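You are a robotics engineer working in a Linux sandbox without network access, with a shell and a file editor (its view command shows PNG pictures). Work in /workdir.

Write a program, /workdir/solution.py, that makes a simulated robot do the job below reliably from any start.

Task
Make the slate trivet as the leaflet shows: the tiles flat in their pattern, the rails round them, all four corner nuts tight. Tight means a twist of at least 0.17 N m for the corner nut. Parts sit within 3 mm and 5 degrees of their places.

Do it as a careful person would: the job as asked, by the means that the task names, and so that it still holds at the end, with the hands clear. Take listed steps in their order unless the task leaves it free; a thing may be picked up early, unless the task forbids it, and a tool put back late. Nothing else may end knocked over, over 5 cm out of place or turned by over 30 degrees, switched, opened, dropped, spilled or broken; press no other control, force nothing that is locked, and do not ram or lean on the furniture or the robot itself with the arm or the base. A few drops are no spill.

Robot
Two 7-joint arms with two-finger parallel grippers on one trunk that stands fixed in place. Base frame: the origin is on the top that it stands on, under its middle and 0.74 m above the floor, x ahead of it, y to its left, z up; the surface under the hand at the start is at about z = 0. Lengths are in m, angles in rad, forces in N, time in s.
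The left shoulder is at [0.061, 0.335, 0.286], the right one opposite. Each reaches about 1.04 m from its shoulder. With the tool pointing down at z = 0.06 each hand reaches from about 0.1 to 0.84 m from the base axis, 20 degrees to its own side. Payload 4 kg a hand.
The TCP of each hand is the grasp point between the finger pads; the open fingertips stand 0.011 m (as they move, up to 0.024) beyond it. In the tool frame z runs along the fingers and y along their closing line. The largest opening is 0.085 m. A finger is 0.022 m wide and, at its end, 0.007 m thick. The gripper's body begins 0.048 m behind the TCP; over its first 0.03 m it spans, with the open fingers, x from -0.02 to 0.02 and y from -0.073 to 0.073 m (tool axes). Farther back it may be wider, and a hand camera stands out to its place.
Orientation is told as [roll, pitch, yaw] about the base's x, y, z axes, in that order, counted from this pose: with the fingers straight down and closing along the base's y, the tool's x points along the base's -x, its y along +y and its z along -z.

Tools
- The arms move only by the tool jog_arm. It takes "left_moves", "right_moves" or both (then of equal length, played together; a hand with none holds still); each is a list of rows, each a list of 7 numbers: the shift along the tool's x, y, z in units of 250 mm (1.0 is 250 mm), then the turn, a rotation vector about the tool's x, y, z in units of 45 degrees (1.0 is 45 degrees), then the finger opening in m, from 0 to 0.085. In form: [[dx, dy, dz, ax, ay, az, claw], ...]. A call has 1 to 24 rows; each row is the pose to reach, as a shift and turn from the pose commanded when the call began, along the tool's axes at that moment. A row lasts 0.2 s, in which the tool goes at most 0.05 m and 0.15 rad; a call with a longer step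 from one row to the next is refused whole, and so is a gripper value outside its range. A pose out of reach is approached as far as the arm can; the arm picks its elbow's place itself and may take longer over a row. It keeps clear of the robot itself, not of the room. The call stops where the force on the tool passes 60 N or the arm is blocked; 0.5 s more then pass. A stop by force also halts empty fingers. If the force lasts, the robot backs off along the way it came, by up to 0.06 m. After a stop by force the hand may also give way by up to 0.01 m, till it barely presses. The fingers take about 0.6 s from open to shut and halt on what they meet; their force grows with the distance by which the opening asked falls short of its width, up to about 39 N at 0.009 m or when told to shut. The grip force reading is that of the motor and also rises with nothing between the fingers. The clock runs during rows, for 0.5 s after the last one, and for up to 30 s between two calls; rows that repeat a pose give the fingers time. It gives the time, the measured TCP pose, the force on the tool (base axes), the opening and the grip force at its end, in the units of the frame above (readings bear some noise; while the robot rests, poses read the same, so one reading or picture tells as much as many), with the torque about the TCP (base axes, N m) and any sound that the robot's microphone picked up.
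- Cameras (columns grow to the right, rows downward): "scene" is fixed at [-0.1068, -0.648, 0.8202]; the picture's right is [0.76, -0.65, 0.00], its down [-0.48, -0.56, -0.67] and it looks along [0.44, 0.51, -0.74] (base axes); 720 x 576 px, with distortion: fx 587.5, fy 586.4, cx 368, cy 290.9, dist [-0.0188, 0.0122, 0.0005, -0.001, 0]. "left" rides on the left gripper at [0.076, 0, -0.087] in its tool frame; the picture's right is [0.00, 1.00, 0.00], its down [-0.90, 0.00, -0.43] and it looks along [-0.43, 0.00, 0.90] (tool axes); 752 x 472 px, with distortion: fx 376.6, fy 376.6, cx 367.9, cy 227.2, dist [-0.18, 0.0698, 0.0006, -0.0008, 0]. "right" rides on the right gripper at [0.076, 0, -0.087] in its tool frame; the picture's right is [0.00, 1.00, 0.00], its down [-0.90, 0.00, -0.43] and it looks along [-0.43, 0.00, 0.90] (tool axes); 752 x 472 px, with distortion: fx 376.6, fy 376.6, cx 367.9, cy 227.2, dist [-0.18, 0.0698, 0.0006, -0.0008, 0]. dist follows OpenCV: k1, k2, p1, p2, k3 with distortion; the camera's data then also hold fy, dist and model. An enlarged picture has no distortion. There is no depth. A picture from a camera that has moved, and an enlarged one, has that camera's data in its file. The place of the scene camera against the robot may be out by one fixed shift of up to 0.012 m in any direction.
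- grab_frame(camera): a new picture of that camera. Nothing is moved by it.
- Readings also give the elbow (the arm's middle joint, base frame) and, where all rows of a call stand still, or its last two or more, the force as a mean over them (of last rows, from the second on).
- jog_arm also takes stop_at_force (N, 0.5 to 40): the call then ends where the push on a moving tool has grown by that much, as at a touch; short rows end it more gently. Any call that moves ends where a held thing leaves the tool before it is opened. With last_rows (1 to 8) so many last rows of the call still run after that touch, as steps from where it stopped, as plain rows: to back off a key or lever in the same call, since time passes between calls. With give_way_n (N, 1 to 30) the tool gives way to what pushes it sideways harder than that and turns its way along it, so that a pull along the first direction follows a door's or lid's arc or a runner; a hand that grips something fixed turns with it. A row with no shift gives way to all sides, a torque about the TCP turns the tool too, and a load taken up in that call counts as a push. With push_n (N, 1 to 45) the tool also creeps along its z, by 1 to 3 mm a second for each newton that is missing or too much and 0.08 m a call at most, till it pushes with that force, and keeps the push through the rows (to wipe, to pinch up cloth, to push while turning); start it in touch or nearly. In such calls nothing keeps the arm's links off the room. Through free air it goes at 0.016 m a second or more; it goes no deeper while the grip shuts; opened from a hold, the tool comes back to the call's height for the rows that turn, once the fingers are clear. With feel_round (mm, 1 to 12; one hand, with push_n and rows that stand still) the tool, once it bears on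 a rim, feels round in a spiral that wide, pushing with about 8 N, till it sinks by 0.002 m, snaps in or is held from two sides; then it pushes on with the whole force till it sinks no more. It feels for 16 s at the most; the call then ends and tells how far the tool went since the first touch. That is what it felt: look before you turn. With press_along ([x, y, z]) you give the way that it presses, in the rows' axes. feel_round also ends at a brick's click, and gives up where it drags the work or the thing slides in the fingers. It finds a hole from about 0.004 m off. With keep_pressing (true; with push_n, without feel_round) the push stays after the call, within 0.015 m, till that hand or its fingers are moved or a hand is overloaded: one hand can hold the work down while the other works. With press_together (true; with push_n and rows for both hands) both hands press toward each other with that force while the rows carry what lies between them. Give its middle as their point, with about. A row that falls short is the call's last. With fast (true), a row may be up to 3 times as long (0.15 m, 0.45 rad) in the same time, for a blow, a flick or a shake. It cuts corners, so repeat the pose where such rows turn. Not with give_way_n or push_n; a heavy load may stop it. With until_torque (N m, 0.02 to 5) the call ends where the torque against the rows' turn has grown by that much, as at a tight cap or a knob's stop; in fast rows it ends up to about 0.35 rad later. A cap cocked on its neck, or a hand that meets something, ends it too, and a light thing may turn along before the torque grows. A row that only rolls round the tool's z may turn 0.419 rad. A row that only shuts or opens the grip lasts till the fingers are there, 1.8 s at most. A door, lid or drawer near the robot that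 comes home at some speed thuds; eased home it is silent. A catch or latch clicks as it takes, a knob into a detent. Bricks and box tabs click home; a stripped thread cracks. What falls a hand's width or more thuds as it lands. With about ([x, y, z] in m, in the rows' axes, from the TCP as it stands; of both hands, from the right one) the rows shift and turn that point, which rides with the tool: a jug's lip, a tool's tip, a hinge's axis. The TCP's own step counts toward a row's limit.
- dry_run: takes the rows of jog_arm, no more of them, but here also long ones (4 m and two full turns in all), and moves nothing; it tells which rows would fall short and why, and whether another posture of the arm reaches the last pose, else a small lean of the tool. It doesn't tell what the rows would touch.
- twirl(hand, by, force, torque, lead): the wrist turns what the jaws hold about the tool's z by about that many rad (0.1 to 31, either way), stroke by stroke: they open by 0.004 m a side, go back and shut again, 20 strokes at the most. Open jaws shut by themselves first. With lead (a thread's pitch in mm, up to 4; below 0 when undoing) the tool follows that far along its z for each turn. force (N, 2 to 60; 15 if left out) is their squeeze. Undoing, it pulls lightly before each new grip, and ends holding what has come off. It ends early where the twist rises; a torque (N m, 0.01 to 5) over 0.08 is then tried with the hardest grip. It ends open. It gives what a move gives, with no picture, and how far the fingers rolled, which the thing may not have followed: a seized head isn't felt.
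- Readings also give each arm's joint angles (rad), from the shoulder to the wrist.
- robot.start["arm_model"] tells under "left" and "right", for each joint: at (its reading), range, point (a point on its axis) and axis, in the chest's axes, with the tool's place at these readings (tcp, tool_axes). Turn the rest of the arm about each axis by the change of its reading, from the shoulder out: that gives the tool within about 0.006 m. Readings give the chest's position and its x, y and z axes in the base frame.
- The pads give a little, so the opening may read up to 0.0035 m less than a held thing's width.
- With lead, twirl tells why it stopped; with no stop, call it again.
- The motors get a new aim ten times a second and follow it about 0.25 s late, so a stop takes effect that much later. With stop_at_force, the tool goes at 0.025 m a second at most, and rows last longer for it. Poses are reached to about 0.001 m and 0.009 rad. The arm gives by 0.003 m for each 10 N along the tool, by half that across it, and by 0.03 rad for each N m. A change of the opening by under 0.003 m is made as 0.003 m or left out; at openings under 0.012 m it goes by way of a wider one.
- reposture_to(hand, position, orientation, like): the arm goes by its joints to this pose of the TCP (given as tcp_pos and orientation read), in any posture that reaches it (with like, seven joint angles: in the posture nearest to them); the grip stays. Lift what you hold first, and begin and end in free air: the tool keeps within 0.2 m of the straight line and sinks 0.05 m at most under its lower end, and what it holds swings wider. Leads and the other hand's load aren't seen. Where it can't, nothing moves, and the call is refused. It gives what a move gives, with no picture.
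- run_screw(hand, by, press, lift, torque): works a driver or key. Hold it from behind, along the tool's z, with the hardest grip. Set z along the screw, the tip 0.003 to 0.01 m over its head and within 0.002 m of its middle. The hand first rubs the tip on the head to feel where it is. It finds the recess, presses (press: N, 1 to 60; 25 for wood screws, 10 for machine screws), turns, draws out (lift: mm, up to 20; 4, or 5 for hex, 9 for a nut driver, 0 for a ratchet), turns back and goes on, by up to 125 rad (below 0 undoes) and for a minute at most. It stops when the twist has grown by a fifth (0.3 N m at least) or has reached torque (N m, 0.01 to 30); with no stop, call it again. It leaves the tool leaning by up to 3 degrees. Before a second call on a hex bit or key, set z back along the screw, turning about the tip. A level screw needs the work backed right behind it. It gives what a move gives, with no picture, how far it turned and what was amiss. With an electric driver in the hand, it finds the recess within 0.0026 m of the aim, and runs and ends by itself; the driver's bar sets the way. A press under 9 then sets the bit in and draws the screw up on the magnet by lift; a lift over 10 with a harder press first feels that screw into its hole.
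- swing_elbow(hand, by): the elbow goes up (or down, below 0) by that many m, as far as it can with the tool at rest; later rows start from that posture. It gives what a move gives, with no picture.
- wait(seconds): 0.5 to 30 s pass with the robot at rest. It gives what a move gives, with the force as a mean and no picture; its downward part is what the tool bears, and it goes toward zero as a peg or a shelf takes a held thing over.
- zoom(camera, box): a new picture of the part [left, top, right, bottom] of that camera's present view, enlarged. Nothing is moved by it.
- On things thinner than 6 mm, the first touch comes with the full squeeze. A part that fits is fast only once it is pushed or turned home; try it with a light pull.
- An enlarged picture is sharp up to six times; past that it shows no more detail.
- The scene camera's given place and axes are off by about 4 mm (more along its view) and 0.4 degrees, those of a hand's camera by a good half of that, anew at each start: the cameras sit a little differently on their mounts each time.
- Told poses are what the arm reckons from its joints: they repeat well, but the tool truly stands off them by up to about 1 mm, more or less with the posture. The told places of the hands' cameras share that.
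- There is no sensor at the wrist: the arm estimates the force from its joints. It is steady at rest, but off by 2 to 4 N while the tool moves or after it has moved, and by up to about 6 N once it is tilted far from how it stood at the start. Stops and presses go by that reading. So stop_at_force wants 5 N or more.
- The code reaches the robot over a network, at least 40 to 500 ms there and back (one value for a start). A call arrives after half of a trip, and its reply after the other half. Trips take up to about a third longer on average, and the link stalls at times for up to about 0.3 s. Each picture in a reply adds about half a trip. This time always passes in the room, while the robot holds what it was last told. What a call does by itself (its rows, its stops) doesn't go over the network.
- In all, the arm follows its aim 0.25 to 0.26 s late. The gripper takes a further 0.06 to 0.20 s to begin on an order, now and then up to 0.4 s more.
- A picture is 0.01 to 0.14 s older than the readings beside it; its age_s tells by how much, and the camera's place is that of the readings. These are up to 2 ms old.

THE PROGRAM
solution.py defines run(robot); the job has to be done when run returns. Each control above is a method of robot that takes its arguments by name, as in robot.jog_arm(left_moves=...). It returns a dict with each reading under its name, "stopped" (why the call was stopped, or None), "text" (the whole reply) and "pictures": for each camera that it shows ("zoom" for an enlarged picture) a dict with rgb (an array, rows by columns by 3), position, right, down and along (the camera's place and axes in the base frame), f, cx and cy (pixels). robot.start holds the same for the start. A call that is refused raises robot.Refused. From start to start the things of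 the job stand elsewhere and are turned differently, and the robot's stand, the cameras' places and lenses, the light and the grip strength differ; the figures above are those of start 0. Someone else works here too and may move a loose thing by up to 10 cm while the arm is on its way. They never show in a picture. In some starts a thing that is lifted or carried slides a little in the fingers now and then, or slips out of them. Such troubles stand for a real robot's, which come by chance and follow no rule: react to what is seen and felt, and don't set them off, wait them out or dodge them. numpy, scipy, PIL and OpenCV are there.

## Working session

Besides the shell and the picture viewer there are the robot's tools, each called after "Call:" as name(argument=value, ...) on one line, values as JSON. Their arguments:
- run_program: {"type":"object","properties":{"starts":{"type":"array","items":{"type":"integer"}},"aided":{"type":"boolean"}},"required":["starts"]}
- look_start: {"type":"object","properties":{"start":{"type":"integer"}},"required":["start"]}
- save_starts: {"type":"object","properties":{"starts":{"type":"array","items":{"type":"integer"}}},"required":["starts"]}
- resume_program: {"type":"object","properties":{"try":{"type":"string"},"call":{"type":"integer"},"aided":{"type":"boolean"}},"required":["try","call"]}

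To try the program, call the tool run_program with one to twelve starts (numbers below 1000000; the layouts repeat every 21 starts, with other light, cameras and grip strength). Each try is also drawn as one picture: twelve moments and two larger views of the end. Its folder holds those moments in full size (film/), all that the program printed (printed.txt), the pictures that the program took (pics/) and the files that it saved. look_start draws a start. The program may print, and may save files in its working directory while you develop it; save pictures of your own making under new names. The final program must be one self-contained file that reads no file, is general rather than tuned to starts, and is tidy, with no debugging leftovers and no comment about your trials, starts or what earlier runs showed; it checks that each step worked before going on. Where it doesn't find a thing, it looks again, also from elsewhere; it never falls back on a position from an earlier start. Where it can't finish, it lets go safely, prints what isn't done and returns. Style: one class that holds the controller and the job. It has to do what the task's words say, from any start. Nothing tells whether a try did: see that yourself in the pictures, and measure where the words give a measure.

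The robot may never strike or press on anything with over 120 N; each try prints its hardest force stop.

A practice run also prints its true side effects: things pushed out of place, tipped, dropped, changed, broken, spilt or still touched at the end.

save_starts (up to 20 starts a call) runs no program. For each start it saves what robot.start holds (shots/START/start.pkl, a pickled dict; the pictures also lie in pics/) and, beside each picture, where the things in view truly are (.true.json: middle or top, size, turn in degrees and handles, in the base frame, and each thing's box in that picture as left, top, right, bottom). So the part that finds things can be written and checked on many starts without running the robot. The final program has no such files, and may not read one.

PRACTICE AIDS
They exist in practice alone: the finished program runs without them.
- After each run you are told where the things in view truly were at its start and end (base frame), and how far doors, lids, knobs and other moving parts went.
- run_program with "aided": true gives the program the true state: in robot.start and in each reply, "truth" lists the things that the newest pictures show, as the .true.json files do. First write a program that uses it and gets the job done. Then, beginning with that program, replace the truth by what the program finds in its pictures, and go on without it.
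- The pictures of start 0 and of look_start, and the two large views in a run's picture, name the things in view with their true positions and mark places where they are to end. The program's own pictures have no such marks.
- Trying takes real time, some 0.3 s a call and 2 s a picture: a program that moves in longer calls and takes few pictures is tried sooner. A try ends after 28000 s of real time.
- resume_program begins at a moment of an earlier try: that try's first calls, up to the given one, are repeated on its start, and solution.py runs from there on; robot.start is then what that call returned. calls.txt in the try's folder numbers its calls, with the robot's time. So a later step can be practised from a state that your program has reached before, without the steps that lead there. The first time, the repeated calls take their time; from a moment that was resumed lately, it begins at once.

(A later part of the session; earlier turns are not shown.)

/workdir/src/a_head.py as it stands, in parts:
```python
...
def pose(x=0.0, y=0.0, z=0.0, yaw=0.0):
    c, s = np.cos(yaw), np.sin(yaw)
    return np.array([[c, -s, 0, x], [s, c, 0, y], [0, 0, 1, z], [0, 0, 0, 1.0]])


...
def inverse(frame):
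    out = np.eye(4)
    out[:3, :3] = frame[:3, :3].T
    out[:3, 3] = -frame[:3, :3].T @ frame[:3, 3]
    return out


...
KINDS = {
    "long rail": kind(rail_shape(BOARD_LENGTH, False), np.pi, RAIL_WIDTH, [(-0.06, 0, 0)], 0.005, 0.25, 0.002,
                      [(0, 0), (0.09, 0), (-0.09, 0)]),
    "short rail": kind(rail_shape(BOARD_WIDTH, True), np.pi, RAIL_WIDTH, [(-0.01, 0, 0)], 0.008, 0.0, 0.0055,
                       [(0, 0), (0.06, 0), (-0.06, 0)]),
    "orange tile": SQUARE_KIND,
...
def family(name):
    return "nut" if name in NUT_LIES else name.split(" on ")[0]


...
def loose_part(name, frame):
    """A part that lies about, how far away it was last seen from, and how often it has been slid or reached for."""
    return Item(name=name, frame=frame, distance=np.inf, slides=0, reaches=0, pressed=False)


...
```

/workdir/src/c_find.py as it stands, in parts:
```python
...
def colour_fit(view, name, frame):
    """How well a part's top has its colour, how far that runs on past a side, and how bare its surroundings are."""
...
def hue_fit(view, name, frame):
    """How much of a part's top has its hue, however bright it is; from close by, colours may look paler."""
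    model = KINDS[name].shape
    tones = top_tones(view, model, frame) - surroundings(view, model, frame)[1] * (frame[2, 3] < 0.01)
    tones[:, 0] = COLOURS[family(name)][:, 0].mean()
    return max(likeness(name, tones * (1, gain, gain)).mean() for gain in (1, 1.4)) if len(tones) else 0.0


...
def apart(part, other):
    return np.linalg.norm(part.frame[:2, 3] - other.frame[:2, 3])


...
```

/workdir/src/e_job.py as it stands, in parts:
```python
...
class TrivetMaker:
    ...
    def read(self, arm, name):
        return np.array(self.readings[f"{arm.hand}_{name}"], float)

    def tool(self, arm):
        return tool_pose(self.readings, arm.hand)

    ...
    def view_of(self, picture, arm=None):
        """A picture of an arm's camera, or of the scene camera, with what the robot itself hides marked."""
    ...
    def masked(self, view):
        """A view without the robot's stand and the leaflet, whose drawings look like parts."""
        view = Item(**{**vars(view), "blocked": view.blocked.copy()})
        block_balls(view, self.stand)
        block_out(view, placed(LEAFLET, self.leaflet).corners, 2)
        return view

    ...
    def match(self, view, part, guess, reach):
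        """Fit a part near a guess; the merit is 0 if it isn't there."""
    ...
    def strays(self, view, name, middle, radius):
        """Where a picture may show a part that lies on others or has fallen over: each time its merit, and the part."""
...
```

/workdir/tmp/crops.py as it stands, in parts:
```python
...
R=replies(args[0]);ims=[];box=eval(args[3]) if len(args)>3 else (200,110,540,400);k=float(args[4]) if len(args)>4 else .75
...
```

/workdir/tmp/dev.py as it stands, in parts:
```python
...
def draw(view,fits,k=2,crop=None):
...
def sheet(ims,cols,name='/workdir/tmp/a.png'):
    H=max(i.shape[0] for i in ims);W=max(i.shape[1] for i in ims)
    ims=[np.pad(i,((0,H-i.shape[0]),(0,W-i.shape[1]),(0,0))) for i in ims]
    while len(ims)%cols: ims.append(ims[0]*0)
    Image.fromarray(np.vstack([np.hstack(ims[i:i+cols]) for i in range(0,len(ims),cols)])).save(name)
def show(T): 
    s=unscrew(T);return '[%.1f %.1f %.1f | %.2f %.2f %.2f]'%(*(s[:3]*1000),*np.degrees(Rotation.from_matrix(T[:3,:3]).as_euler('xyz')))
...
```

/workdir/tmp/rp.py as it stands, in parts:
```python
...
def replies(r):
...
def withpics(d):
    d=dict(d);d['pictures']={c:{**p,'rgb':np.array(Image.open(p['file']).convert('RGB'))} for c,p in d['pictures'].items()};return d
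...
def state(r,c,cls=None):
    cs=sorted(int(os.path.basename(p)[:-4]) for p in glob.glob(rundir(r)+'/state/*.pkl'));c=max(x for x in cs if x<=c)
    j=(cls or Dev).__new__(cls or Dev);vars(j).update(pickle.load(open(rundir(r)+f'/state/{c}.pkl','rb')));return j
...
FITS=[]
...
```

Call:
run_program(starts=[124,118,120], aided=true)

```text
start 124: the program ran to its end; ended at 2509 s after 995 calls; force stops 0; side effects: none; picture: runs/041_start124/film.png
truly, at the start (base frame, m): trivet board middle [0.421, 0.105, 0.025], turned -90.0 degrees; long rail middle [0.224, 0.126, 0.008], turned -86.0 degrees; short rail middle [0.425, 0.286, 0.008], turned -1.0 degrees; long rail middle [0.292, 0.112, 0.008], turned -91.0 degrees; short rail middle [0.515, -0.393, 0.008], turned -25.0 degrees; orange square tile middle [0.446, 0.47, 0.006], turned -13.0 degrees; orange square tile middle [0.27, -0.157, 0.006], turned -3.0 degrees; green square tile middle [0.353, -0.109, 0.006], turned -68.0 degrees; green square tile middle [0.279, 0.349, 0.006], turned -2.0 degrees; beige corner tile middle [0.361, 0.381, 0.006], turned 79.0 degrees; beige corner tile middle [0.416, -0.259, 0.006], turned 28.0 degrees; beige corner tile middle [0.48, -0.159, 0.006], turned 168.0 degrees; beige corner tile middle [0.475, 0.575, 0.006], turned 18.0 degrees; black end tile middle [0.186, -0.148, 0.006], turned 101.0 degrees; grey end tile middle [0.16, 0.311, 0.006], turned -98.0 degrees; grey end tile middle [0.589, 0.463, 0.006], turned 30.0 degrees
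truly, at the end (base frame, m): trivet board middle [0.421, 0.105, 0.025], turned -90.0 degrees; long rail middle [0.339, 0.104, 0.028], turned -90.0 degrees; short rail middle [0.429, 0.329, 0.008], turned 6.0 degrees; long rail middle [0.505, 0.104, 0.028], turned -90.0 degrees; short rail middle [0.515, -0.393, 0.008], turned -25.0 degrees; orange square tile middle [0.386, 0.104, 0.026], turned -45.0 degrees; orange square tile middle [0.456, 0.106, 0.026], turned 45.0 degrees; green square tile middle [0.461, 0.257, 0.018], turned 0.0 degrees; green square tile middle [0.279, 0.349, 0.006], turned -2.0 degrees; beige corner tile middle [0.361, 0.381, 0.006], turned 79.0 degrees; beige corner tile middle [0.416, -0.259, 0.006], turned 28.0 degrees; beige corner tile middle [0.48, -0.159, 0.006], turned 168.0 degrees; beige corner tile middle [0.475, 0.575, 0.006], turned 18.0 degrees; black end tile middle [0.186, -0.148, 0.006], turned 101.0 degrees; grey end tile middle [0.16, 0.311, 0.006], turned -98.0 degrees; grey end tile middle [0.589, 0.463, 0.006], turned 30.0 degrees
ean 33
 1530.4 s  [626] SWEEP green tile [ 0.148 -0.04  -0.008] lean 31
 1556.1 s  [636] SWEEP green tile [ 0.149 -0.04  -0.007] lean 33
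 1584.2 s  [646] SWEEP green tile [ 0.148 -0.041 -0.006] lean 33
 1612.3 s  [657] SWEEP green tile [ 0.149 -0.041 -0.007] lean 33
 1641.0 s  [667] SWEEP green tile [ 0.149 -0.041 -0.007] lean 33
 1666.7 s  [677] SWEEP green tile [ 0.148 -0.041 -0.006] lean 33
 1692.5 s  [687] SWEEP green tile [ 0.149 -0.04  -0.008] lean 32
 1720.9 s  [697] SWEEP green tile [ 0.148 -0.04  -0.008] lean 32
 1747.7 s  [707] SWEEP green tile [ 0.148 -0.04  -0.007] lean 32
 1774.2 s  [717] SWEEP green tile [ 0.148 -0.04  -0.007] lean 33
 1799.8 s  [727] SWEEP green tile [ 0.148 -0.04  -0.007] lean 33
 1828.2 s  [737] SWEEP green tile [ 0.148 -0.04  -0.007] lean 33
 1853.7 s  [747] SWEEP green tile [ 0.148 -0.04  -0.007] lean 32
 1878.4 s  [757] SWEEP green tile [ 0.148 -0.041 -0.007] lean 33
 1907.2 s  [768] SWEEP green tile [ 0.149 -0.04  -0.009] lean 32
 1931.8 s  [778] SWEEP green tile [ 0.148 -0.041 -0.007] lean 33
 1958.9 s  [788] SWEEP green tile [ 0.148 -0.04  -0.008] lean 32
 1984.0 s  [798] SWEEP green tile [ 0.148 -0.04  -0.007] lean 33
 2010.2 s  [808] SWEEP green tile [ 0.148 -0.04  -0.007] lean 33
 2038.3 s  [818] SWEEP green tile [ 0.148 -0.04  -0.007] lean 33
 2064.8 s  [828] SWEEP green tile [ 0.148 -0.04  -0.006] lean 33
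 2090.5 s  [838] SWEEP green tile [ 0.148 -0.04  -0.008] lean 32
 2116.8 s  [848] SWEEP green tile [ 0.148 -0.04  -0.009] lean 31
 2141.7 s  [858] SWEEP green tile [ 0.148 -0.04  -0.007] lean 33
 2170.7 s  [868] SWEEP green tile [ 0.148 -0.04  -0.006] lean 33
 2196.8 s  [878] SWEEP green tile [ 0.148 -0.04  -0.007] lean 33
 2223.0 s  [888] SWEEP green tile [ 0.148 -0.04  -0.007] lean 32
 2246.8 s  [898] SWEEP green tile [ 0.148 -0.04  -0.007] lean 32
 2272.8 s  [908] SWEEP green tile [ 0.148 -0.04  -0.007] lean 33
 2298.8 s  [918] SWEEP green tile [ 0.148 -0.04  -0.007] lean 32
 2328.8 s  [929] SWEEP green tile [ 0.148 -0.04  -0.006] lean 33
 2356.8 s  [939] SWEEP green tile [ 0.148 -0.041 -0.006] lean 33
 2382.8 s  [949] SWEEP green tile [ 0.149 -0.04  -0.007] lean 33
 2412.0 s  [959] SWEEP green tile [ 0.148 -0.04  -0.007] lean 32
 2437.0 s  [969] SWEEP green tile [ 0.149 -0.04  -0.008] lean 32
 2466.0 s  [979] SWEEP green tile [ 0.148 -0.041 -0.007] lean 33
 2492.3 s  [989] SWEEP green tile [ 0.148 -0.041 -0.007] lean 33
 2505.6 s  [993] giving up: too much has gone wrong with this step
 2508.6 s  [995] END

start 118: the program ran to its end; ended at 1337 s after 452 calls; force stops 0; side effects: none; picture: runs/041_start118/film.png
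truly, at the start (base frame, m): trivet board middle [0.454, -0.126, 0.025], turned -53.0 degrees; long rail middle [0.267, -0.309, 0.008], turned -21.0 degrees; short rail middle [0.296, 0.014, 0.008], turned 50.0 degrees; long rail middle [0.366, -0.261, 0.008], turned -45.0 degrees; short rail middle [0.641, -0.217, 0.008], turned 45.0 degrees; orange square tile middle [0.066, -0.073, 0.006], turned -43.0 degrees; orange square tile middle [0.393, -0.435, 0.006], turned -142.0 degrees; green square tile middle [0.6, -0.367, 0.006], turned -69.0 degrees; green square tile middle [0.205, 0.032, 0.006], turned -158.0 degrees; beige corner tile middle [0.326, 0.166, 0.006], turned -10.0 degrees; beige corner tile middle [0.687, -0.541, 0.006], turned -77.0 degrees; beige corner tile middle [0.663, -0.424, 0.006], turned -54.0 degrees; beige corner tile middle [0.214, 0.277, 0.006], turned -40.0 degrees; black end tile middle [0.721, -0.246, 0.006], turned -123.0 degrees; grey end tile middle [0.18, -0.095, 0.006], turned 32.0 degrees; grey end tile middle [0.065, 0.228, 0.006], turned -48.0 degrees
truly, at the end (base frame, m): 
  105.6 s  [37] pick long rail [-0.057  0.152 -0.02 ] lean 0
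  133.8 s  [57] long rail laid, 0.8 mm and 0.2 degrees off
  133.8 s  [57] pick long rail [-0.034  0.26  -0.02 ] lean 0
  160.0 s  [76] long rail laid, 1.4 mm and 0.0 degrees off
  160.0 s  [76] pick orange tile [-0.212  0.236 -0.02 ] lean 0
  172.7 s  [82] the orange tile slipped out of the right hand
  179.0 s  [87] pick orange tile [-0.152  0.138 -0.02 ] lean 0
  202.7 s  [108] orange tile laid, 0.3 mm and 0.1 degrees off
  202.7 s  [108] pick orange tile [ 0.275  0.279 -0.019] lean 0
  225.5 s  [118] DROPPED orange tile at [-0.073  0.104  0.026]
  227.1 s  [120] pick orange tile [-0.092  0.158 -0.02 ] lean 0
  257.1 s  [147] orange tile laid, 0.7 mm and 0.0 degrees off
  257.1 s  [147] pick green tile [ 0.273  0.105 -0.021] lean 0
  271.3 s  [156] DROPPED green tile at [ 0.024 -0.102  0.022]
  290.5 s  [164] pick green tile [-0.281  0.028 -0.02 ] lean 0
  328.1 s  [190] green tile laid, 0.4 mm and 0.3 degrees off
  414.7 s  [213] no green tile can be found
  526.7 s  [241] the left hand has no clear way
  622.5 s  [267] no green tile can be found
  728.2 s  [292] no green tile can be found
  827.1 s  [317] no green tile can be found
  911.8 s  [342] no green tile can be found
 1013.0 s  [368] no green tile can be found
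 1116.8 s  [395] no green tile can be found
 1219.3 s  [424] no green tile can be found
 1329.0 s  [450] no green tile can be found
 1329.0 s  [450] giving up: too much has gone wrong with this step
 1337.1 s  [452] END

start 120: the program ran to its end; ended at 694 s after 311 calls; force stops 0; side effects: none; picture: runs/041_start120/film.png
truly, at the start (base frame, m): trivet board middle [0.444, -0.088, 0.025], turned 180.0 degrees; long rail middle [0.492, 0.145, 0.008], turned -175.0 degrees; short rail middle [0.638, -0.054, 0.008], turned -90.0 degrees; long rail middle [0.463, 0.066, 0.008], turned 172.0 degrees; short rail middle [0.268, -0.053, 0.008], turned -86.0 degrees; orange square tile middle [0.741, 0.032, 0.006], turned -148.0 degrees; orange square tile middle [0.252, 0.094, 0.006], turned 89.0 degrees; green square tile middle [0.147, -0.324, 0.006], turned -87.0 degrees; green square tile middle [0.779, 0.165, 0.006], turned -27.0 degrees; beige corner tile middle [0.748, -0.259, 0.006], turned -15.0 degrees; beige corner tile middle [0.102, 0.007, 0.006], turned -84.0 degrees; beige corner tile middle [0.167, -0.106, 0.006], turned 128.0 degrees; beige corner tile middle [0.943, 0.005, 0.006], turned 8.0 degrees; black end tile middle [0.388, 0.25, 0.006], turned 75.0 degrees; grey end tile middle [0.85, -0.106, 0.006], turned 24.0 degrees; grey end tile middle [0.717, -0.118, 0.006], turned -138.0 degrees
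truly, at the end (base frame, m): trivet board middle [0.444, -0.089, 0.025], turned 180.0 degrees; long rail middle [0.443, -0.172, 0.028], turned 180.0 degrees; short rail middle [0.638, -0.054, 0.008], turned -90.0 degrees; long rail middle [0.445, -0.006, 0.028], turned 180.0 degrees; short rail middle [0.268, -0.053, 0.008], turned -86.0 degrees; orange square tile middle [0.446, -0.203, 0.024], turned 89.0 degrees; orange square tile middle [0.444, -0.053, 0.026], turned -135.0 degrees; green square tile middle [0.147, -0.324, 0.006], turned -87.0 degrees; green square tile middle [0.779, 0.165, 0.006], turned -27.0 degrees; beige corner tile middle [0.748, -0.259, 0.006], turned -15.0 degrees; beige corner tile middle [0.102, 0.007, 0.006], turned -84.0 degrees; beige corner tile middle [0.167, -0.106, 0.006], turned 128.0 degrees; beige corner tile middle [0.943, 0.005, 0.006], turned 8.0 degrees; black end tile middle [0.388, 0.25, 0.006], turned 75.0 degrees; grey end tile middle [0.85, -0.106, 0.006], turned 24.0 degrees; grey end tile middle [0.717, -0.118, 0.006], turned -138.0 degrees
  124.8 s  [40] pick long rail [ 0.017  0.154 -0.02 ] lean 0
  159.1 s  [62] long rail laid, 0.6 mm and 0.2 degrees off
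  159.1 s  [62] pick long rail [ 0.046  0.233 -0.021] lean 0
  192.6 s  [85] long rail laid, 0.6 mm and 0.2 degrees off
  192.6 s  [85] pick orange tile [-0.194  0.181 -0.02 ] lean 0
  208.9 s  [94] DROPPED orange tile at [0.059 0.102 0.034]
  226.5 s  [104] TOPPLE orange tile on side 0 [0.075 0.077 0.016] lean 0
  244.2 s  [114] TOPPLE orange tile on side 0 [ 0.07  -0.088  0.016] lean 0
  263.0 s  [124] TOPPLE orange tile on side 0 [-0.086 -0.088  0.016] lean 0
  290.4 s  [135] TOPPLE orange tile on side 0 [-0.11   0.058  0.   ] lean 0
  307.1 s  [145] TOPPLE orange tile on side 0 [-0.059 -0.088  0.016] lean 0
  327.8 s  [155] TOPPLE orange tile on side 0 [ 0.097  0.13  -0.02 ] lean 0
  340.4 s  [162] pick orange tile [ 0.1    0.159 -0.02 ] lean 0
  372.2 s  [184] orange tile laid, 0.7 mm and 0.0 degrees off
  372.2 s  [184] pick orange tile [ 0.297  0.122 -0.02 ] lean 0
  391.5 s  [193] DROPPED orange tile at [ 0.017 -0.1    0.035]
  400.6 s  [199] TOPPLE orange tile on side 0 [0.088 0.084 0.016] lean 0
  453.8 s  [217] pick orange tile [ 0.007 -0.096  0.016] lean 0
  465.0 s  [223] the fingers did not close on the orange tile as they should
  602.6 s  [264] TOPPLE orange tile on side 0 [ 0.105 -0.084  0.016] lean 0
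  621.0 s  [274] TOPPLE orange tile on side 0 [0.096 0.083 0.016] lean 0
  641.2 s  [284] the orange tile on side 0 isn't where it was
  668.0 s  [295] SWEEP orange tile [ 0.001 -0.103  0.004] lean 76
  668.0 s  [295] no hand can touch the orange tile
  672.2 s  [298] SWEEP orange tile [ 0.    -0.103  0.004] lean 78
  672.2 s  [298] no hand can touch the orange tile
  679.4 s  [303] SWEEP orange tile [-0.    -0.107  0.004] lean 66
  679.4 s  [303] no hand can touch the orange tile
  683.3 s  [306] SWEEP orange tile [-0.001 -0.107  0.004] lean 66
  683.3 s  [306] no hand can touch the orange tile
  690.3 s  [309] SWEEP orange tile [-0.001 -0.107  0.004] lean 65
  690.3 s  [309] no hand can touch the orange tile
  690.3 s  [309] giving up: too much has gone wrong with this step
  694.3 s  [311] END
```

View /workdir/runs/041_start118/film.png

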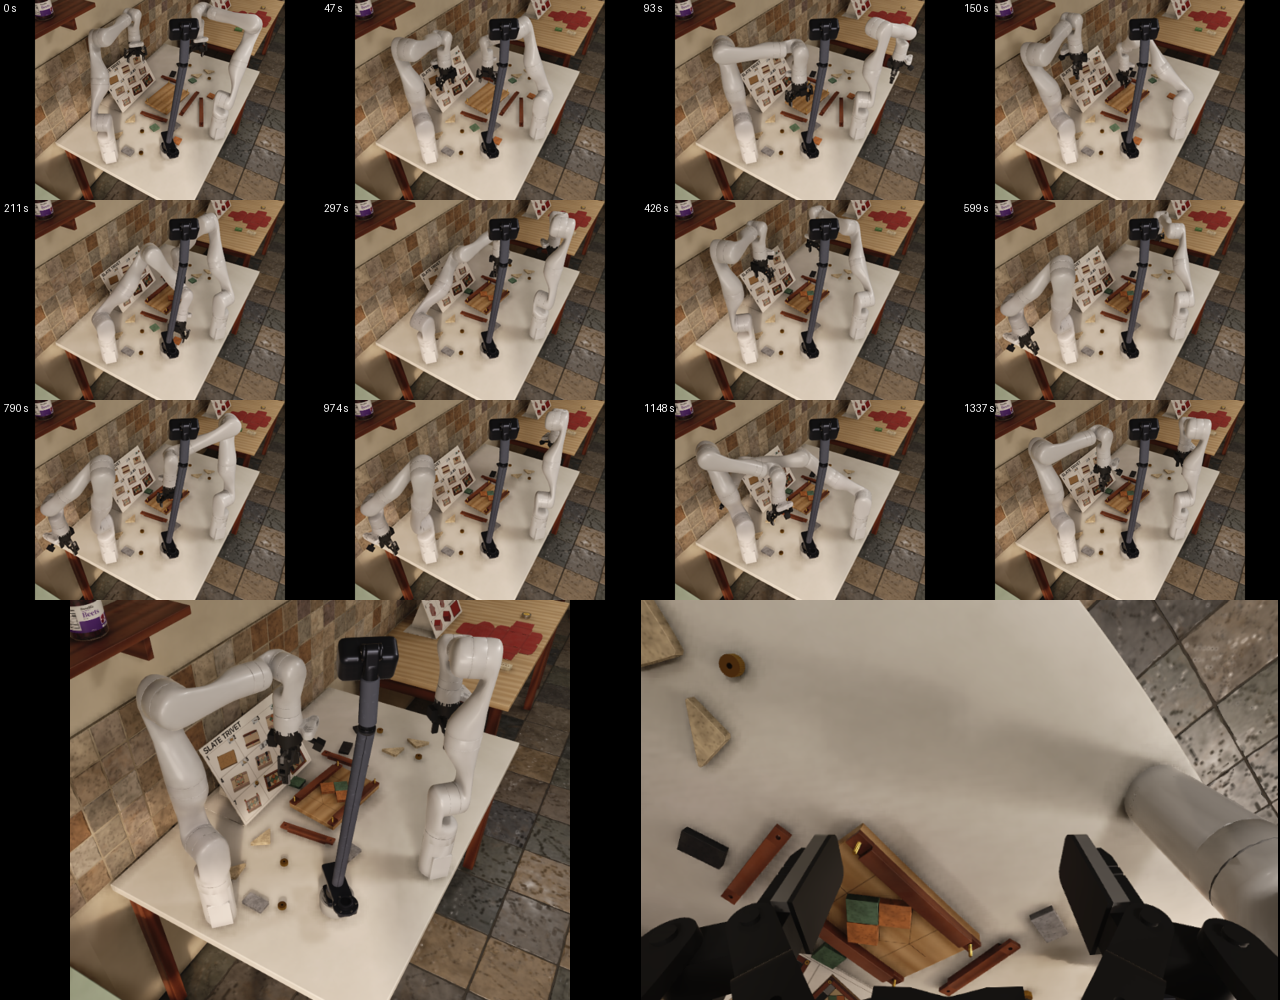

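View /workdir/runs/041_start120/film.png

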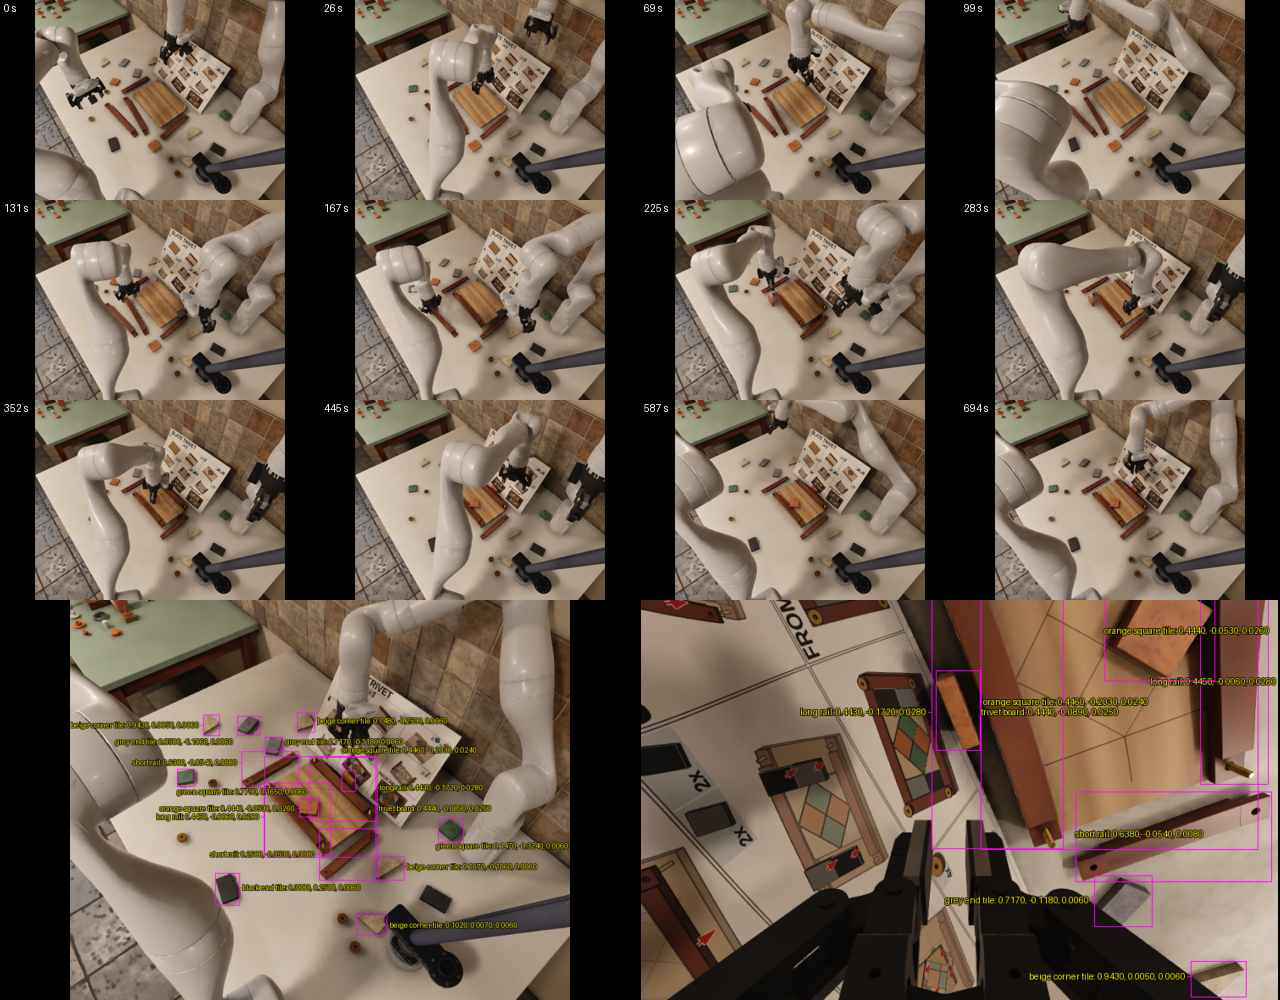

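```bash
cd /workdir && export OMP_NUM_THREADS=1 OPENBLAS_NUM_THREADS=1; head -24 runs/041_start124/printed.txt; python tmp/rp.py 41_124 626 640; cat tmp/crops.py
```

```text
  122.7 s  [37] pick long rail [ 0.018  0.131 -0.02 ] lean 0
  137.1 s  [41] pick long rail [ 0.02   0.197 -0.02 ] lean 0
  173.2 s  [65] long rail laid, 2.1 mm and 0.2 degrees off
  173.2 s  [65] pick long rail [ 0.004  0.13  -0.021] lean 0
  205.8 s  [86] long rail laid, 1.2 mm and 0.2 degrees off
  205.8 s  [86] pick orange tile [ 0.368 -0.022 -0.018] lean 0
  218.8 s  [92] the fingers did not close on the orange tile as they should
  223.9 s  [96] pick orange tile [ 0.391  0.072 -0.018] lean 0
  245.2 s  [106] DROPPED orange tile at [0.058 0.104 0.028]
  247.3 s  [108] pick orange tile [ 0.038  0.156 -0.02 ] lean 0
  263.0 s  [115] the orange tile slipped out of the left hand
  268.0 s  [119] pick orange tile [ 0.034  0.156 -0.02 ] lean 0
  299.3 s  [140] orange tile laid, 0.8 mm and 0.5 degrees off
  299.3 s  [140] pick orange tile [-0.262  0.151 -0.019] lean 0
  323.2 s  [150] DROPPED orange tile at [ 0.065 -0.105  0.036]
  325.1 s  [152] pick orange tile [ 0.104 -0.143 -0.021] lean 0
  368.1 s  [181] orange tile laid, 0.7 mm and 0.7 degrees off
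  368.1 s  [181] pick green tile [-0.21   0.065 -0.019] lean 0
  386.0 s  [190] DROPPED green tile at [ 0.14  -0.037  0.025]
  398.6 s  [196] SWEEP green tile [ 0.142 -0.039 -0.006] lean 40
  422.6 s  [206] SWEEP green tile [ 0.147 -0.04  -0.007] lean 34
  447.7 s  [216] SWEEP green tile [ 0.147 -0.04  -0.007] lean 34
  474.2 s  [226] SWEEP green tile [ 0.147 -0.04  -0.007] lean 34
  498.8 s  [236] SWEEP green tile [ 0.148 -0.04  -0.007] lean 33
626 1530.4 grab l 0  [434.9 236.6 87.5 | 0.00 0.11 -139.57] op 0.0136 gf 0 F [-1.9  0.5 -1.3] Tz -0.07  ['687_left.png']
627 1533.8 jog_ l 5  [462.8 203.2 102.9 | 0.00 0.00 -169.71] op 0.0136 gf 0 F [-1.8 -0.5 -0.1] Tz -0.18  
628 1536.7 jog_ l 9 {'stop_at_force': 8} [462.8 203.5 62.2 | 0.00 0.00 -169.60] op 0.0136 gf 0 F [-1.3  0.4  0.9] Tz 0.17  
629 1542.1 jog_ l 22 {'stop_at_force': 8} [462.6 300.3 37.1 | 0.00 0.00 -169.60] op 0.0136 gf 0 F [-1.2 -1.6  0.5] Tz -0.06  
630 1543.6 jog_ l 2  [463.5 300.3 87.7 | 0.00 0.11 -169.60] op 0.0136 gf 0 F [-0.9  0.4 -1.8] Tz -0.10  
631 1545.7 jog_ l 4  [483.5 256.8 200.1 | -0.23 0.00 170.40] op 0.0853 gf 0 F [-0.8 -0.4 -1.7] Tz -0.15  
632 1545.7 grab l 0  [483.5 256.8 200.1 | -0.23 0.00 170.40] op 0.0853 gf 0 F [-0.8 -0.4 -1.7] Tz -0.15  ['693_left.png']
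633 1552.7 jog_ l 7  [442.1 287.9 86.1 | 0.00 -0.11 125.71] op 0.0139 gf 0 F [-0.7  0.  -1. ] Tz 0.01  
634 1552.7 grab l 0  [442.1 287.9 86.1 | 0.00 -0.11 125.71] op 0.0139 gf 0 F [-0.7  0.  -1. ] Tz 0.01  ['695_left.png']
635 1556.1 jog_ l 5  [447.9 292.7 86.3 | 0.00 -0.11 110.81] op 0.0139 gf 0 F [-1.4 -2.  -1.2] Tz -0.08  
636 1556.1 grab l 0  [447.9 292.7 86.3 | 0.00 -0.11 110.81] op 0.0139 gf 0 F [-1.4 -2.  -1.2] Tz -0.08  ['697_left.png']
637 1560.1 jog_ l 8  [462.7 203.5 103.0 | 0.11 -0.11 65.72] op 0.0139 gf 0 F [-2.2  0.  -2.1] Tz -0.20  
638 1562.9 jog_ l 9 {'stop_at_force': 8} [462.2 204.4 62.5 | 0.23 0.00 65.78] op 0.0139 gf 0 F [-0.8 -0.7  0.2] Tz 0.06  
639 1568.3 jog_ l 22 {'stop_at_force': 8} [462.3 299.7 36.6 | 0.17 0.00 65.89] op 0.0139 gf 0 F [-1.7 -2.2  0. ] Tz -0.07  
640 1570.0 jog_ l 2  [462.1 299.9 87.2 | 0.00 0.29 65.78] op 0.0139 gf 0 F [-0.4  0.  -0.7] Tz -0.23  
import sys
args=sys.argv[1:];sys.argv=sys.argv[:1]
exec(open('/workdir/tmp/rp.py').read().split("if __name__")[0])
R=replies(args[0]);ims=[];box=eval(args[3]) if len(args)>3 else (200,110,540,400);k=float(args[4]) if len(args)>4 else .75
for c in range(int(args[1]),int(args[2])+1):
    if c in R and R[c][0]=='grab_frame':
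        p=R[c][2]['pictures'][R[c][1]['camera']];im=np.array(Image.open(p['file']).convert('RGB'))[box[1]:box[3],box[0]:box[2]]
        im=cv2.resize(im,None,fx=k,fy=k,interpolation=cv2.INTER_AREA);cv2.putText(im,str(c),(2,14),0,.5,(0,255,0));ims.append(im)
sheet(ims,max(1,int(1560/ims[0].shape[1])))
```

```bash
cd /workdir && export OMP_NUM_THREADS=1 OPENBLAS_NUM_THREADS=1; cat > tmp/t17.py <<'EOF'
exec(open('/workdir/tmp/rp.py').read())
class Lean(Dev): pass
run='41_120';R=replies(run);name='orange tile';ims=[]
for c0,c1 in ((95,160),(194,300)):
  for c in [c for c in R if c0<=c<=c1 and R[c][0]=='grab_frame']:
    j=state(run,c);k,a,d=R[c];h=a['camera'];j.readings.update(d);arm=j.arms[h=='right']
    if j.tool(arm)[2,3]<0.18: continue
    j.loose=[p for p in j.loose if family(p.name)!=name or p.frame[2,3]<0.003 and p.name==name]
    view=j.masked(j.view_of(withpics(d)['pictures'][h],arm));middle=view.frame[:2,3]+0.12*view.frame[:2,2]
    found=[pair for lie in KINDS if family(lie)==name for pair in j.strays(view,lie,middle,0.2)];FITS.clear()
    print(c)
    seen=[]
    for m,p in sorted(found,key=lambda x:-x[0]):
        if any(apart(p,q)<0.01 and p.name==q.name for q in seen): continue
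        seen.append(p);r=j.match(view,p,p.frame,0.0015)
        print('    %.2f'%m,p.name,show(inverse(j.board)@p.frame),'share %.2f supp %.2f whole %.2f seen %d'%(r.share,r.support,r.whole,r.seen),np.round(colour_fit(view,p.name,p.frame),2))
EOF
timeout 500 python tmp/t17.py 2>&1 | tail -120; python tmp/crops.py 41_120 95 160 "(100,40,650,420)" 0.55
```

```text
96
    0.93 orange tile on side 0 [96.7 130.0 -19.8 | 0.04 -0.05 84.92] share 1.00 supp 0.96 whole 1.00 seen 18 [0.92 0.   0.77]
    0.41 orange tile on side 0 [87.8 79.9 16.0 | -0.00 0.00 89.77] share 0.90 supp 0.77 whole 0.56 seen 10 [0.85 1.   0.04]
100
110
    0.85 orange tile on side 0 [96.8 130.2 -19.2 | -0.09 0.01 85.25] share 0.91 supp 0.94 whole 1.00 seen 34 [0.34 0.   0.62]
    0.34 orange tile on side 0 [57.9 -83.2 16.0 | 0.00 -0.00 106.59] share 0.71 supp 0.55 whole 0.65 seen 17 [0.96 0.43 0.36]
120
    0.55 orange tile on side 0 [-164.5 -27.3 -4.1 | -0.00 0.04 4.87] share 1.00 supp 0.69 whole 0.86 seen 18 [0.96 1.   0.56]
    0.45 orange tile on side 0 [-83.5 -83.1 16.0 | -0.00 -0.00 89.76] share 0.90 supp 0.83 whole 0.56 seen 10 [1.   1.   0.07]
131
    0.33 orange tile on side 0 [-105.5 62.4 -0.0 | -0.00 -0.00 90.52] share 0.84 supp 0.48 whole 0.74 seen 25 [0.04 0.   0.48]
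141
151
195
    0.47 orange tile on side 0 [84.4 86.0 16.0 | 0.00 -0.00 90.13] share 0.90 supp 0.88 whole 0.56 seen 10 [1.   1.   0.42]
    0.39 orange tile on side 0 [6.8 34.6 12.0 | 0.00 -0.00 45.34] share 0.73 supp 0.65 whole 0.61 seen 11 [1.   1.   0.48]
205
    0.31 orange tile [-169.8 90.1 -10.1 | 13.93 14.73 -151.82] share 1.00 supp 0.61 whole 0.72 seen 13 [1.   0.57 0.13]
207
209
211
213
215
    0.27 orange tile [8.5 -98.3 16.0 | -0.00 -0.00 0.01] share 0.61 supp 0.28 whole 1.00 seen 33 [0.97 0.2  0.29]
228
230
232
    0.35 orange tile on side 0 [-47.5 51.1 14.8 | 7.24 1.60 40.22] share 0.62 supp 0.47 whole 1.00 seen 34 [0.15 1.   0.35]
234
    0.33 orange tile on side 0 [-156.6 43.4 -20.0 | 0.06 -0.01 4.40] share 0.72 supp 0.48 whole 0.74 seen 25 [0.92 0.   0.68]
239
241
243
245
247
249
    0.47 orange tile on side 0 [-185.1 89.6 -3.9 | 0.06 -0.01 4.11] share 1.00 supp 0.98 whole 0.50 seen 9 [0.8  0.   0.82]
252
255
258
260
    0.38 orange tile on side 0 [101.4 -82.2 16.0 | 0.00 0.00 90.19] share 1.00 supp 0.79 whole 0.50 seen 9 [1.   1.   0.57]
270
    0.39 orange tile on side 0 [97.1 82.3 16.0 | -0.00 -0.00 90.08] share 0.91 supp 0.76 whole 0.55 seen 11 [1.  1.  0.5]
280
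    0.43 orange tile on side 0 [101.1 -82.1 16.0 | -0.00 -0.00 90.12] share 0.86 supp 0.70 whole 0.64 seen 14 [1.   1.   0.39]
    0.27 orange tile [15.7 -96.3 16.0 | 0.00 -0.00 0.51] share 0.87 supp 0.42 whole 0.68 seen 23 [0.55 0.   0.4 ]
287
    0.36 orange tile on side 0 [51.2 66.6 16.0 | -0.00 -0.00 89.86] share 0.71 supp 0.40 whole 1.00 seen 34 [0.85 0.   0.28]
289
291
    0.38 orange tile [-0.4 -98.7 2.9 | 0.12 86.08 -90.24] share 0.78 supp 0.52 whole 1.00 seen 18 [0.41 0.   0.  ]
    0.22 orange tile [-0.0 -125.0 -19.5 | -0.04 0.21 -0.28] share 0.92 supp 0.56 whole 0.41 seen 13 [0.33 0.   0.  ]
```

```bash
cd /workdir && export OMP_NUM_THREADS=1 OPENBLAS_NUM_THREADS=1; python tmp/rp.py 41_120 94 116 | cut -c1-150; grep -n "def sheet" -A8 tmp/dev.py; grep -n "def draw\|def overlay\|def show" -A10 tmp/dev.py | head -50; ls -t tmp/*.png | head -3
```

```text
94 208.9 jog_ l 2  [503.7 12.7 137.4 | -0.11 0.11 150.17] op 0.0851 gf 0 F [ 0.3  1.4 -1.2] Tz -0.08  
95 210.4 jog_ l 2  [512.0 -0.3 200.3 | -0.11 0.11 143.70] op 0.0851 gf 0 F [-2.3  2.7 -1.4] Tz -0.02  
96 210.4 grab l 0  [512.0 -0.3 200.3 | -0.11 0.11 143.70] op 0.0851 gf 0 F [-2.3  2.7 -1.4] Tz -0.02  ['121_left.png']
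97 216.0 jog_ l 3  [519.5 67.1 112.0 | 0.40 0.00 128.57] op 0.0141 gf 0 F [ 0.3 -0.1 -0.3] Tz -0.13  
98 216.0 grab l 0  [519.5 67.1 112.0 | 0.40 0.00 128.57] op 0.0141 gf 0 F [ 0.3 -0.1 -0.3] Tz -0.13  ['123_left.png']
99 219.4 jog_ l 8  [513.3 0.6 199.7 | 0.00 0.00 75.00] op 0.0848 gf 0 F [ 0.   1.3 -1.8] Tz -0.07  
100 219.4 grab l 0  [513.3 0.6 199.7 | 0.00 0.00 75.00] op 0.0848 gf 0 F [ 0.   1.3 -1.8] Tz -0.07  ['125_left.png']
101 224.7 jog_ l 3  [538.8 16.6 148.3 | 0.00 0.00 60.22] op 0.0141 gf 0 F [ 2.5 -1.3 -1.4] Tz -0.04  
102 224.7 grab l 0  [538.8 16.6 148.3 | 0.00 0.00 60.22] op 0.0141 gf 0 F [ 2.5 -1.3 -1.4] Tz -0.04  ['128_left.png']
103 226.5 jog_ l 1  [538.4 18.2 147.5 | 0.00 0.00 60.28] op 0.0141 gf 0 F [-0.5  0.6 -1.2] Tz -0.08  
104 226.5 grab l 0  [538.4 18.2 147.5 | 0.00 0.00 60.28] op 0.0141 gf 0 F [-0.5  0.6 -1.2] Tz -0.08  ['130_left.png']
105 228.2 jog_ l 1  [520.5 24.1 127.0 | -0.11 -0.11 60.28] op 0.0141 gf 0 F [-0.2  1.4 -3.1] Tz -0.10  
106 231.0 jog_ l 9 {'stop_at_force': 8} [520.7 24.2 86.1 | 0.11 0.00 60.28] op 0.0141 gf 0 F [-1.   1.7  0.4] Tz 0.04  
107 234.1 jog_ l 11 {'stop_at_force': 8} [520.5 -26.1 86.1 | 0.00 0.00 60.28] op 0.0141 gf 0 F [0.4 0.6 0.2] Tz -0.20  
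108 235.3 jog_ l 2  [520.2 -25.8 137.2 | -0.11 0.00 60.28] op 0.0141 gf 0 F [-0.6  0.2 -1.7] Tz -0.16  
109 237.2 jog_ l 4  [428.9 -90.9 199.4 | -0.23 -0.11 62.68] op 0.0848 gf 0 F [0.5 0.3 0.1] Tz -0.18  
110 237.2 grab l 0  [428.9 -90.9 199.4 | -0.23 -0.11 62.68] op 0.0848 gf 0 F [0.5 0.3 0.1] Tz -0.18  ['137_left.png']
111 242.1 jog_ l 3  [522.0 -140.4 146.6 | 0.40 0.11 62.68] op 0.0134 gf 0 F [-1.5  0.2 -0.2] Tz -0.09  
112 242.1 grab l 0  [522.0 -140.4 146.6 | 0.40 0.11 62.68] op 0.0134 gf 0 F [-1.5  0.2 -0.2] Tz -0.09  ['139_left.png']
113 244.2 jog_ l 3  [531.4 -151.0 149.5 | 0.00 0.00 47.73] op 0.0134 gf 0 F [ 1.2  2.1 -1.8] Tz -0.14  
114 244.2 grab l 0  [531.4 -151.0 149.5 | 0.00 0.00 47.73] op 0.0134 gf 0 F [ 1.2  2.1 -1.8] Tz -0.14  ['141_left.png']
115 246.8 jog_ l 5  [512.8 -216.2 127.2 | -0.23 17.19 77.81] op 0.0134 gf 0 F [-1.3  2.1 -0.3] Tz 0.04  
116 249.3 jog_ l 8 {'stop_at_force': 8} [512.7 -216.1 86.9 | -0.23 17.13 77.69] op 0.0134 gf 0 F [0.7 1.  0.4] Tz 0.03  
25:def sheet(ims,cols,name='/workdir/tmp/a.png'):
26-    H=max(i.shape[0] for i in ims);W=max(i.shape[1] for i in ims)
27-    ims=[np.pad(i,((0,H-i.shape[0]),(0,W-i.shape[1]),(0,0))) for i in ims]
28-    while len(ims)%cols: ims.append(ims[0]*0)
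29-    Image.fromarray(np.vstack([np.hstack(ims[i:i+cols]) for i in range(0,len(ims),cols)])).save(name)
30-def show(T): 
31-    s=unscrew(T);return '[%.1f %.1f %.1f | %.2f %.2f %.2f]'%(*(s[:3]*1000),*np.degrees(Rotation.from_matrix(T[:3,:3]).as_euler('xyz')))
32-def tpose(t):
33-    T=pose(*t['centre'][:2],t['foot_top_z'][0],np.radians(t['yaw']))
15:def draw(view,fits,k=2,crop=None):
16-    im=view.rgb.copy();im[view.blocked>0]=im[view.blocked>0]*.7+[0,0,70]
17-    im=cv2.resize(im.clip(0,255).astype(np.uint8),None,fx=k,fy=k,interpolation=cv2.INTER_CUBIC)
18-    for r in fits:
19-        if not hasattr(r,'edges'): continue
20-        for e,g,o in zip(r.edges,r.good,r.outline):
21-            a,b=(project(view,carry(r.frame,[e[:3]-e[3:6]*e[6]*.6,e[:3]+e[3:6]*e[6]*.6]))+.5)*k-.5
22-            cv2.line(im,tuple((a*16).round().astype(int)),tuple((b*16).round().astype(int)),((0,255,0) if o else (0,200,255)) if g else (255,0,0),1,cv2.LINE_AA,4)
23-    if crop is not None: im=im[crop[1]*k:crop[3]*k,crop[0]*k:crop[2]*k]
24-    return im
25-def sheet(ims,cols,name='/workdir/tmp/a.png'):
--
30:def show(T): 
31-    s=unscrew(T);return '[%.1f %.1f %.1f | %.2f %.2f %.2f]'%(*(s[:3]*1000),*np.degrees(Rotation.from_matrix(T[:3,:3]).as_euler('xyz')))
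32-def tpose(t):
33-    T=pose(*t['centre'][:2],t['foot_top_z'][0],np.radians(t['yaw']))
34-    if 'board' in t['name']: return raised(T,BOARD_HEIGHT)
35-    if 'beige' in t['name']: c=CORNER_MIDDLE-(CORNER_LEG-CORNER_CLIP)/2;return T@pose(c,c)
36-    return T
37-def tkind(t):
38-    w=t['name'].split();return t['name'] if 'rail' in t['name'] else 'nut' if 'nut' in w else w[0]+' '+w[-1]
39-def start(s): return pickle.load(open(f'/workdir/shots/{s}/start.pkl','rb'))
40-def truth(s):
tmp/a.png
tmp/b.png
tmp/a27_1.png
```

```bash
cd /workdir && export OMP_NUM_THREADS=1 OPENBLAS_NUM_THREADS=1; cat > tmp/t18.py <<'EOF'
exec(open('/workdir/tmp/rp.py').read())
class Lean(Dev): pass
run='41_120';R=replies(run);ims=[]
for c,name,loc in ((98,'orange tile on side 0',pose(.0967,.130,-.02,np.radians(85))),(153,'orange tile on side 0',pose(.0967,.130,-.02,np.radians(85))),(104,'orange tile on side 0',pose(.075,.077,.016,np.radians(90))),(114,'orange tile on side 0',pose(.07,-.088,.016,np.radians(90))),(124,'orange tile on side 0',pose(-.086,-.088,.016,np.radians(90))),(145,'orange tile on side 0',pose(-.059,-.088,.016,np.radians(90)))):
    j=state(run,c);k,a,d=R[c];h=a['camera'];j.readings.update(d);arm=j.arms[h=='right']
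    j.loose=[p for p in j.loose if p.name!=name]
    view=j.view_of(withpics(d)['pictures'][h],arm);p=loose_part(name,j.board@loc)
    r=max((j.match(view,p,p.frame,x) for x in (0.0015,0.005)),key=lambda r:r.support)
    print(c,'merit %.2f share %.2f supp %.2f whole %.2f seen %d hue %.2f'%(r.merit,r.share,r.support,r.whole,r.seen,hue_fit(view,name,r.frame)),np.round(colour_fit(view,name,r.frame),2))
    view.rgb=withpics(d)['pictures'][h]['rgb'].astype(float)
    ims.append(draw(view,[r],1,(100,60,650,430)))
sheet(ims,3)
EOF
python tmp/t18.py
```

```text
98 merit 0.79 share 1.00 supp 0.85 whole 1.00 seen 18 hue 1.00 [0.97 0.   0.76]
153 merit 0.00 share 0.00 supp 0.00 whole 0.00 seen 0 hue 0.00 [0. 1. 0.]
104 merit 0.80 share 0.90 supp 0.86 whole 0.56 seen 10 hue 1.00 [0.9  1.   0.24]
114 merit 0.87 share 1.00 supp 0.94 whole 0.50 seen 9 hue 1.00 [1.   1.   0.02]
124 merit 0.79 share 0.89 supp 0.81 whole 0.50 seen 9 hue 1.00 [1.   1.   0.06]
145 merit 0.83 share 0.89 supp 0.85 whole 0.50 seen 9 hue 1.00 [1.   1.   0.06]
```

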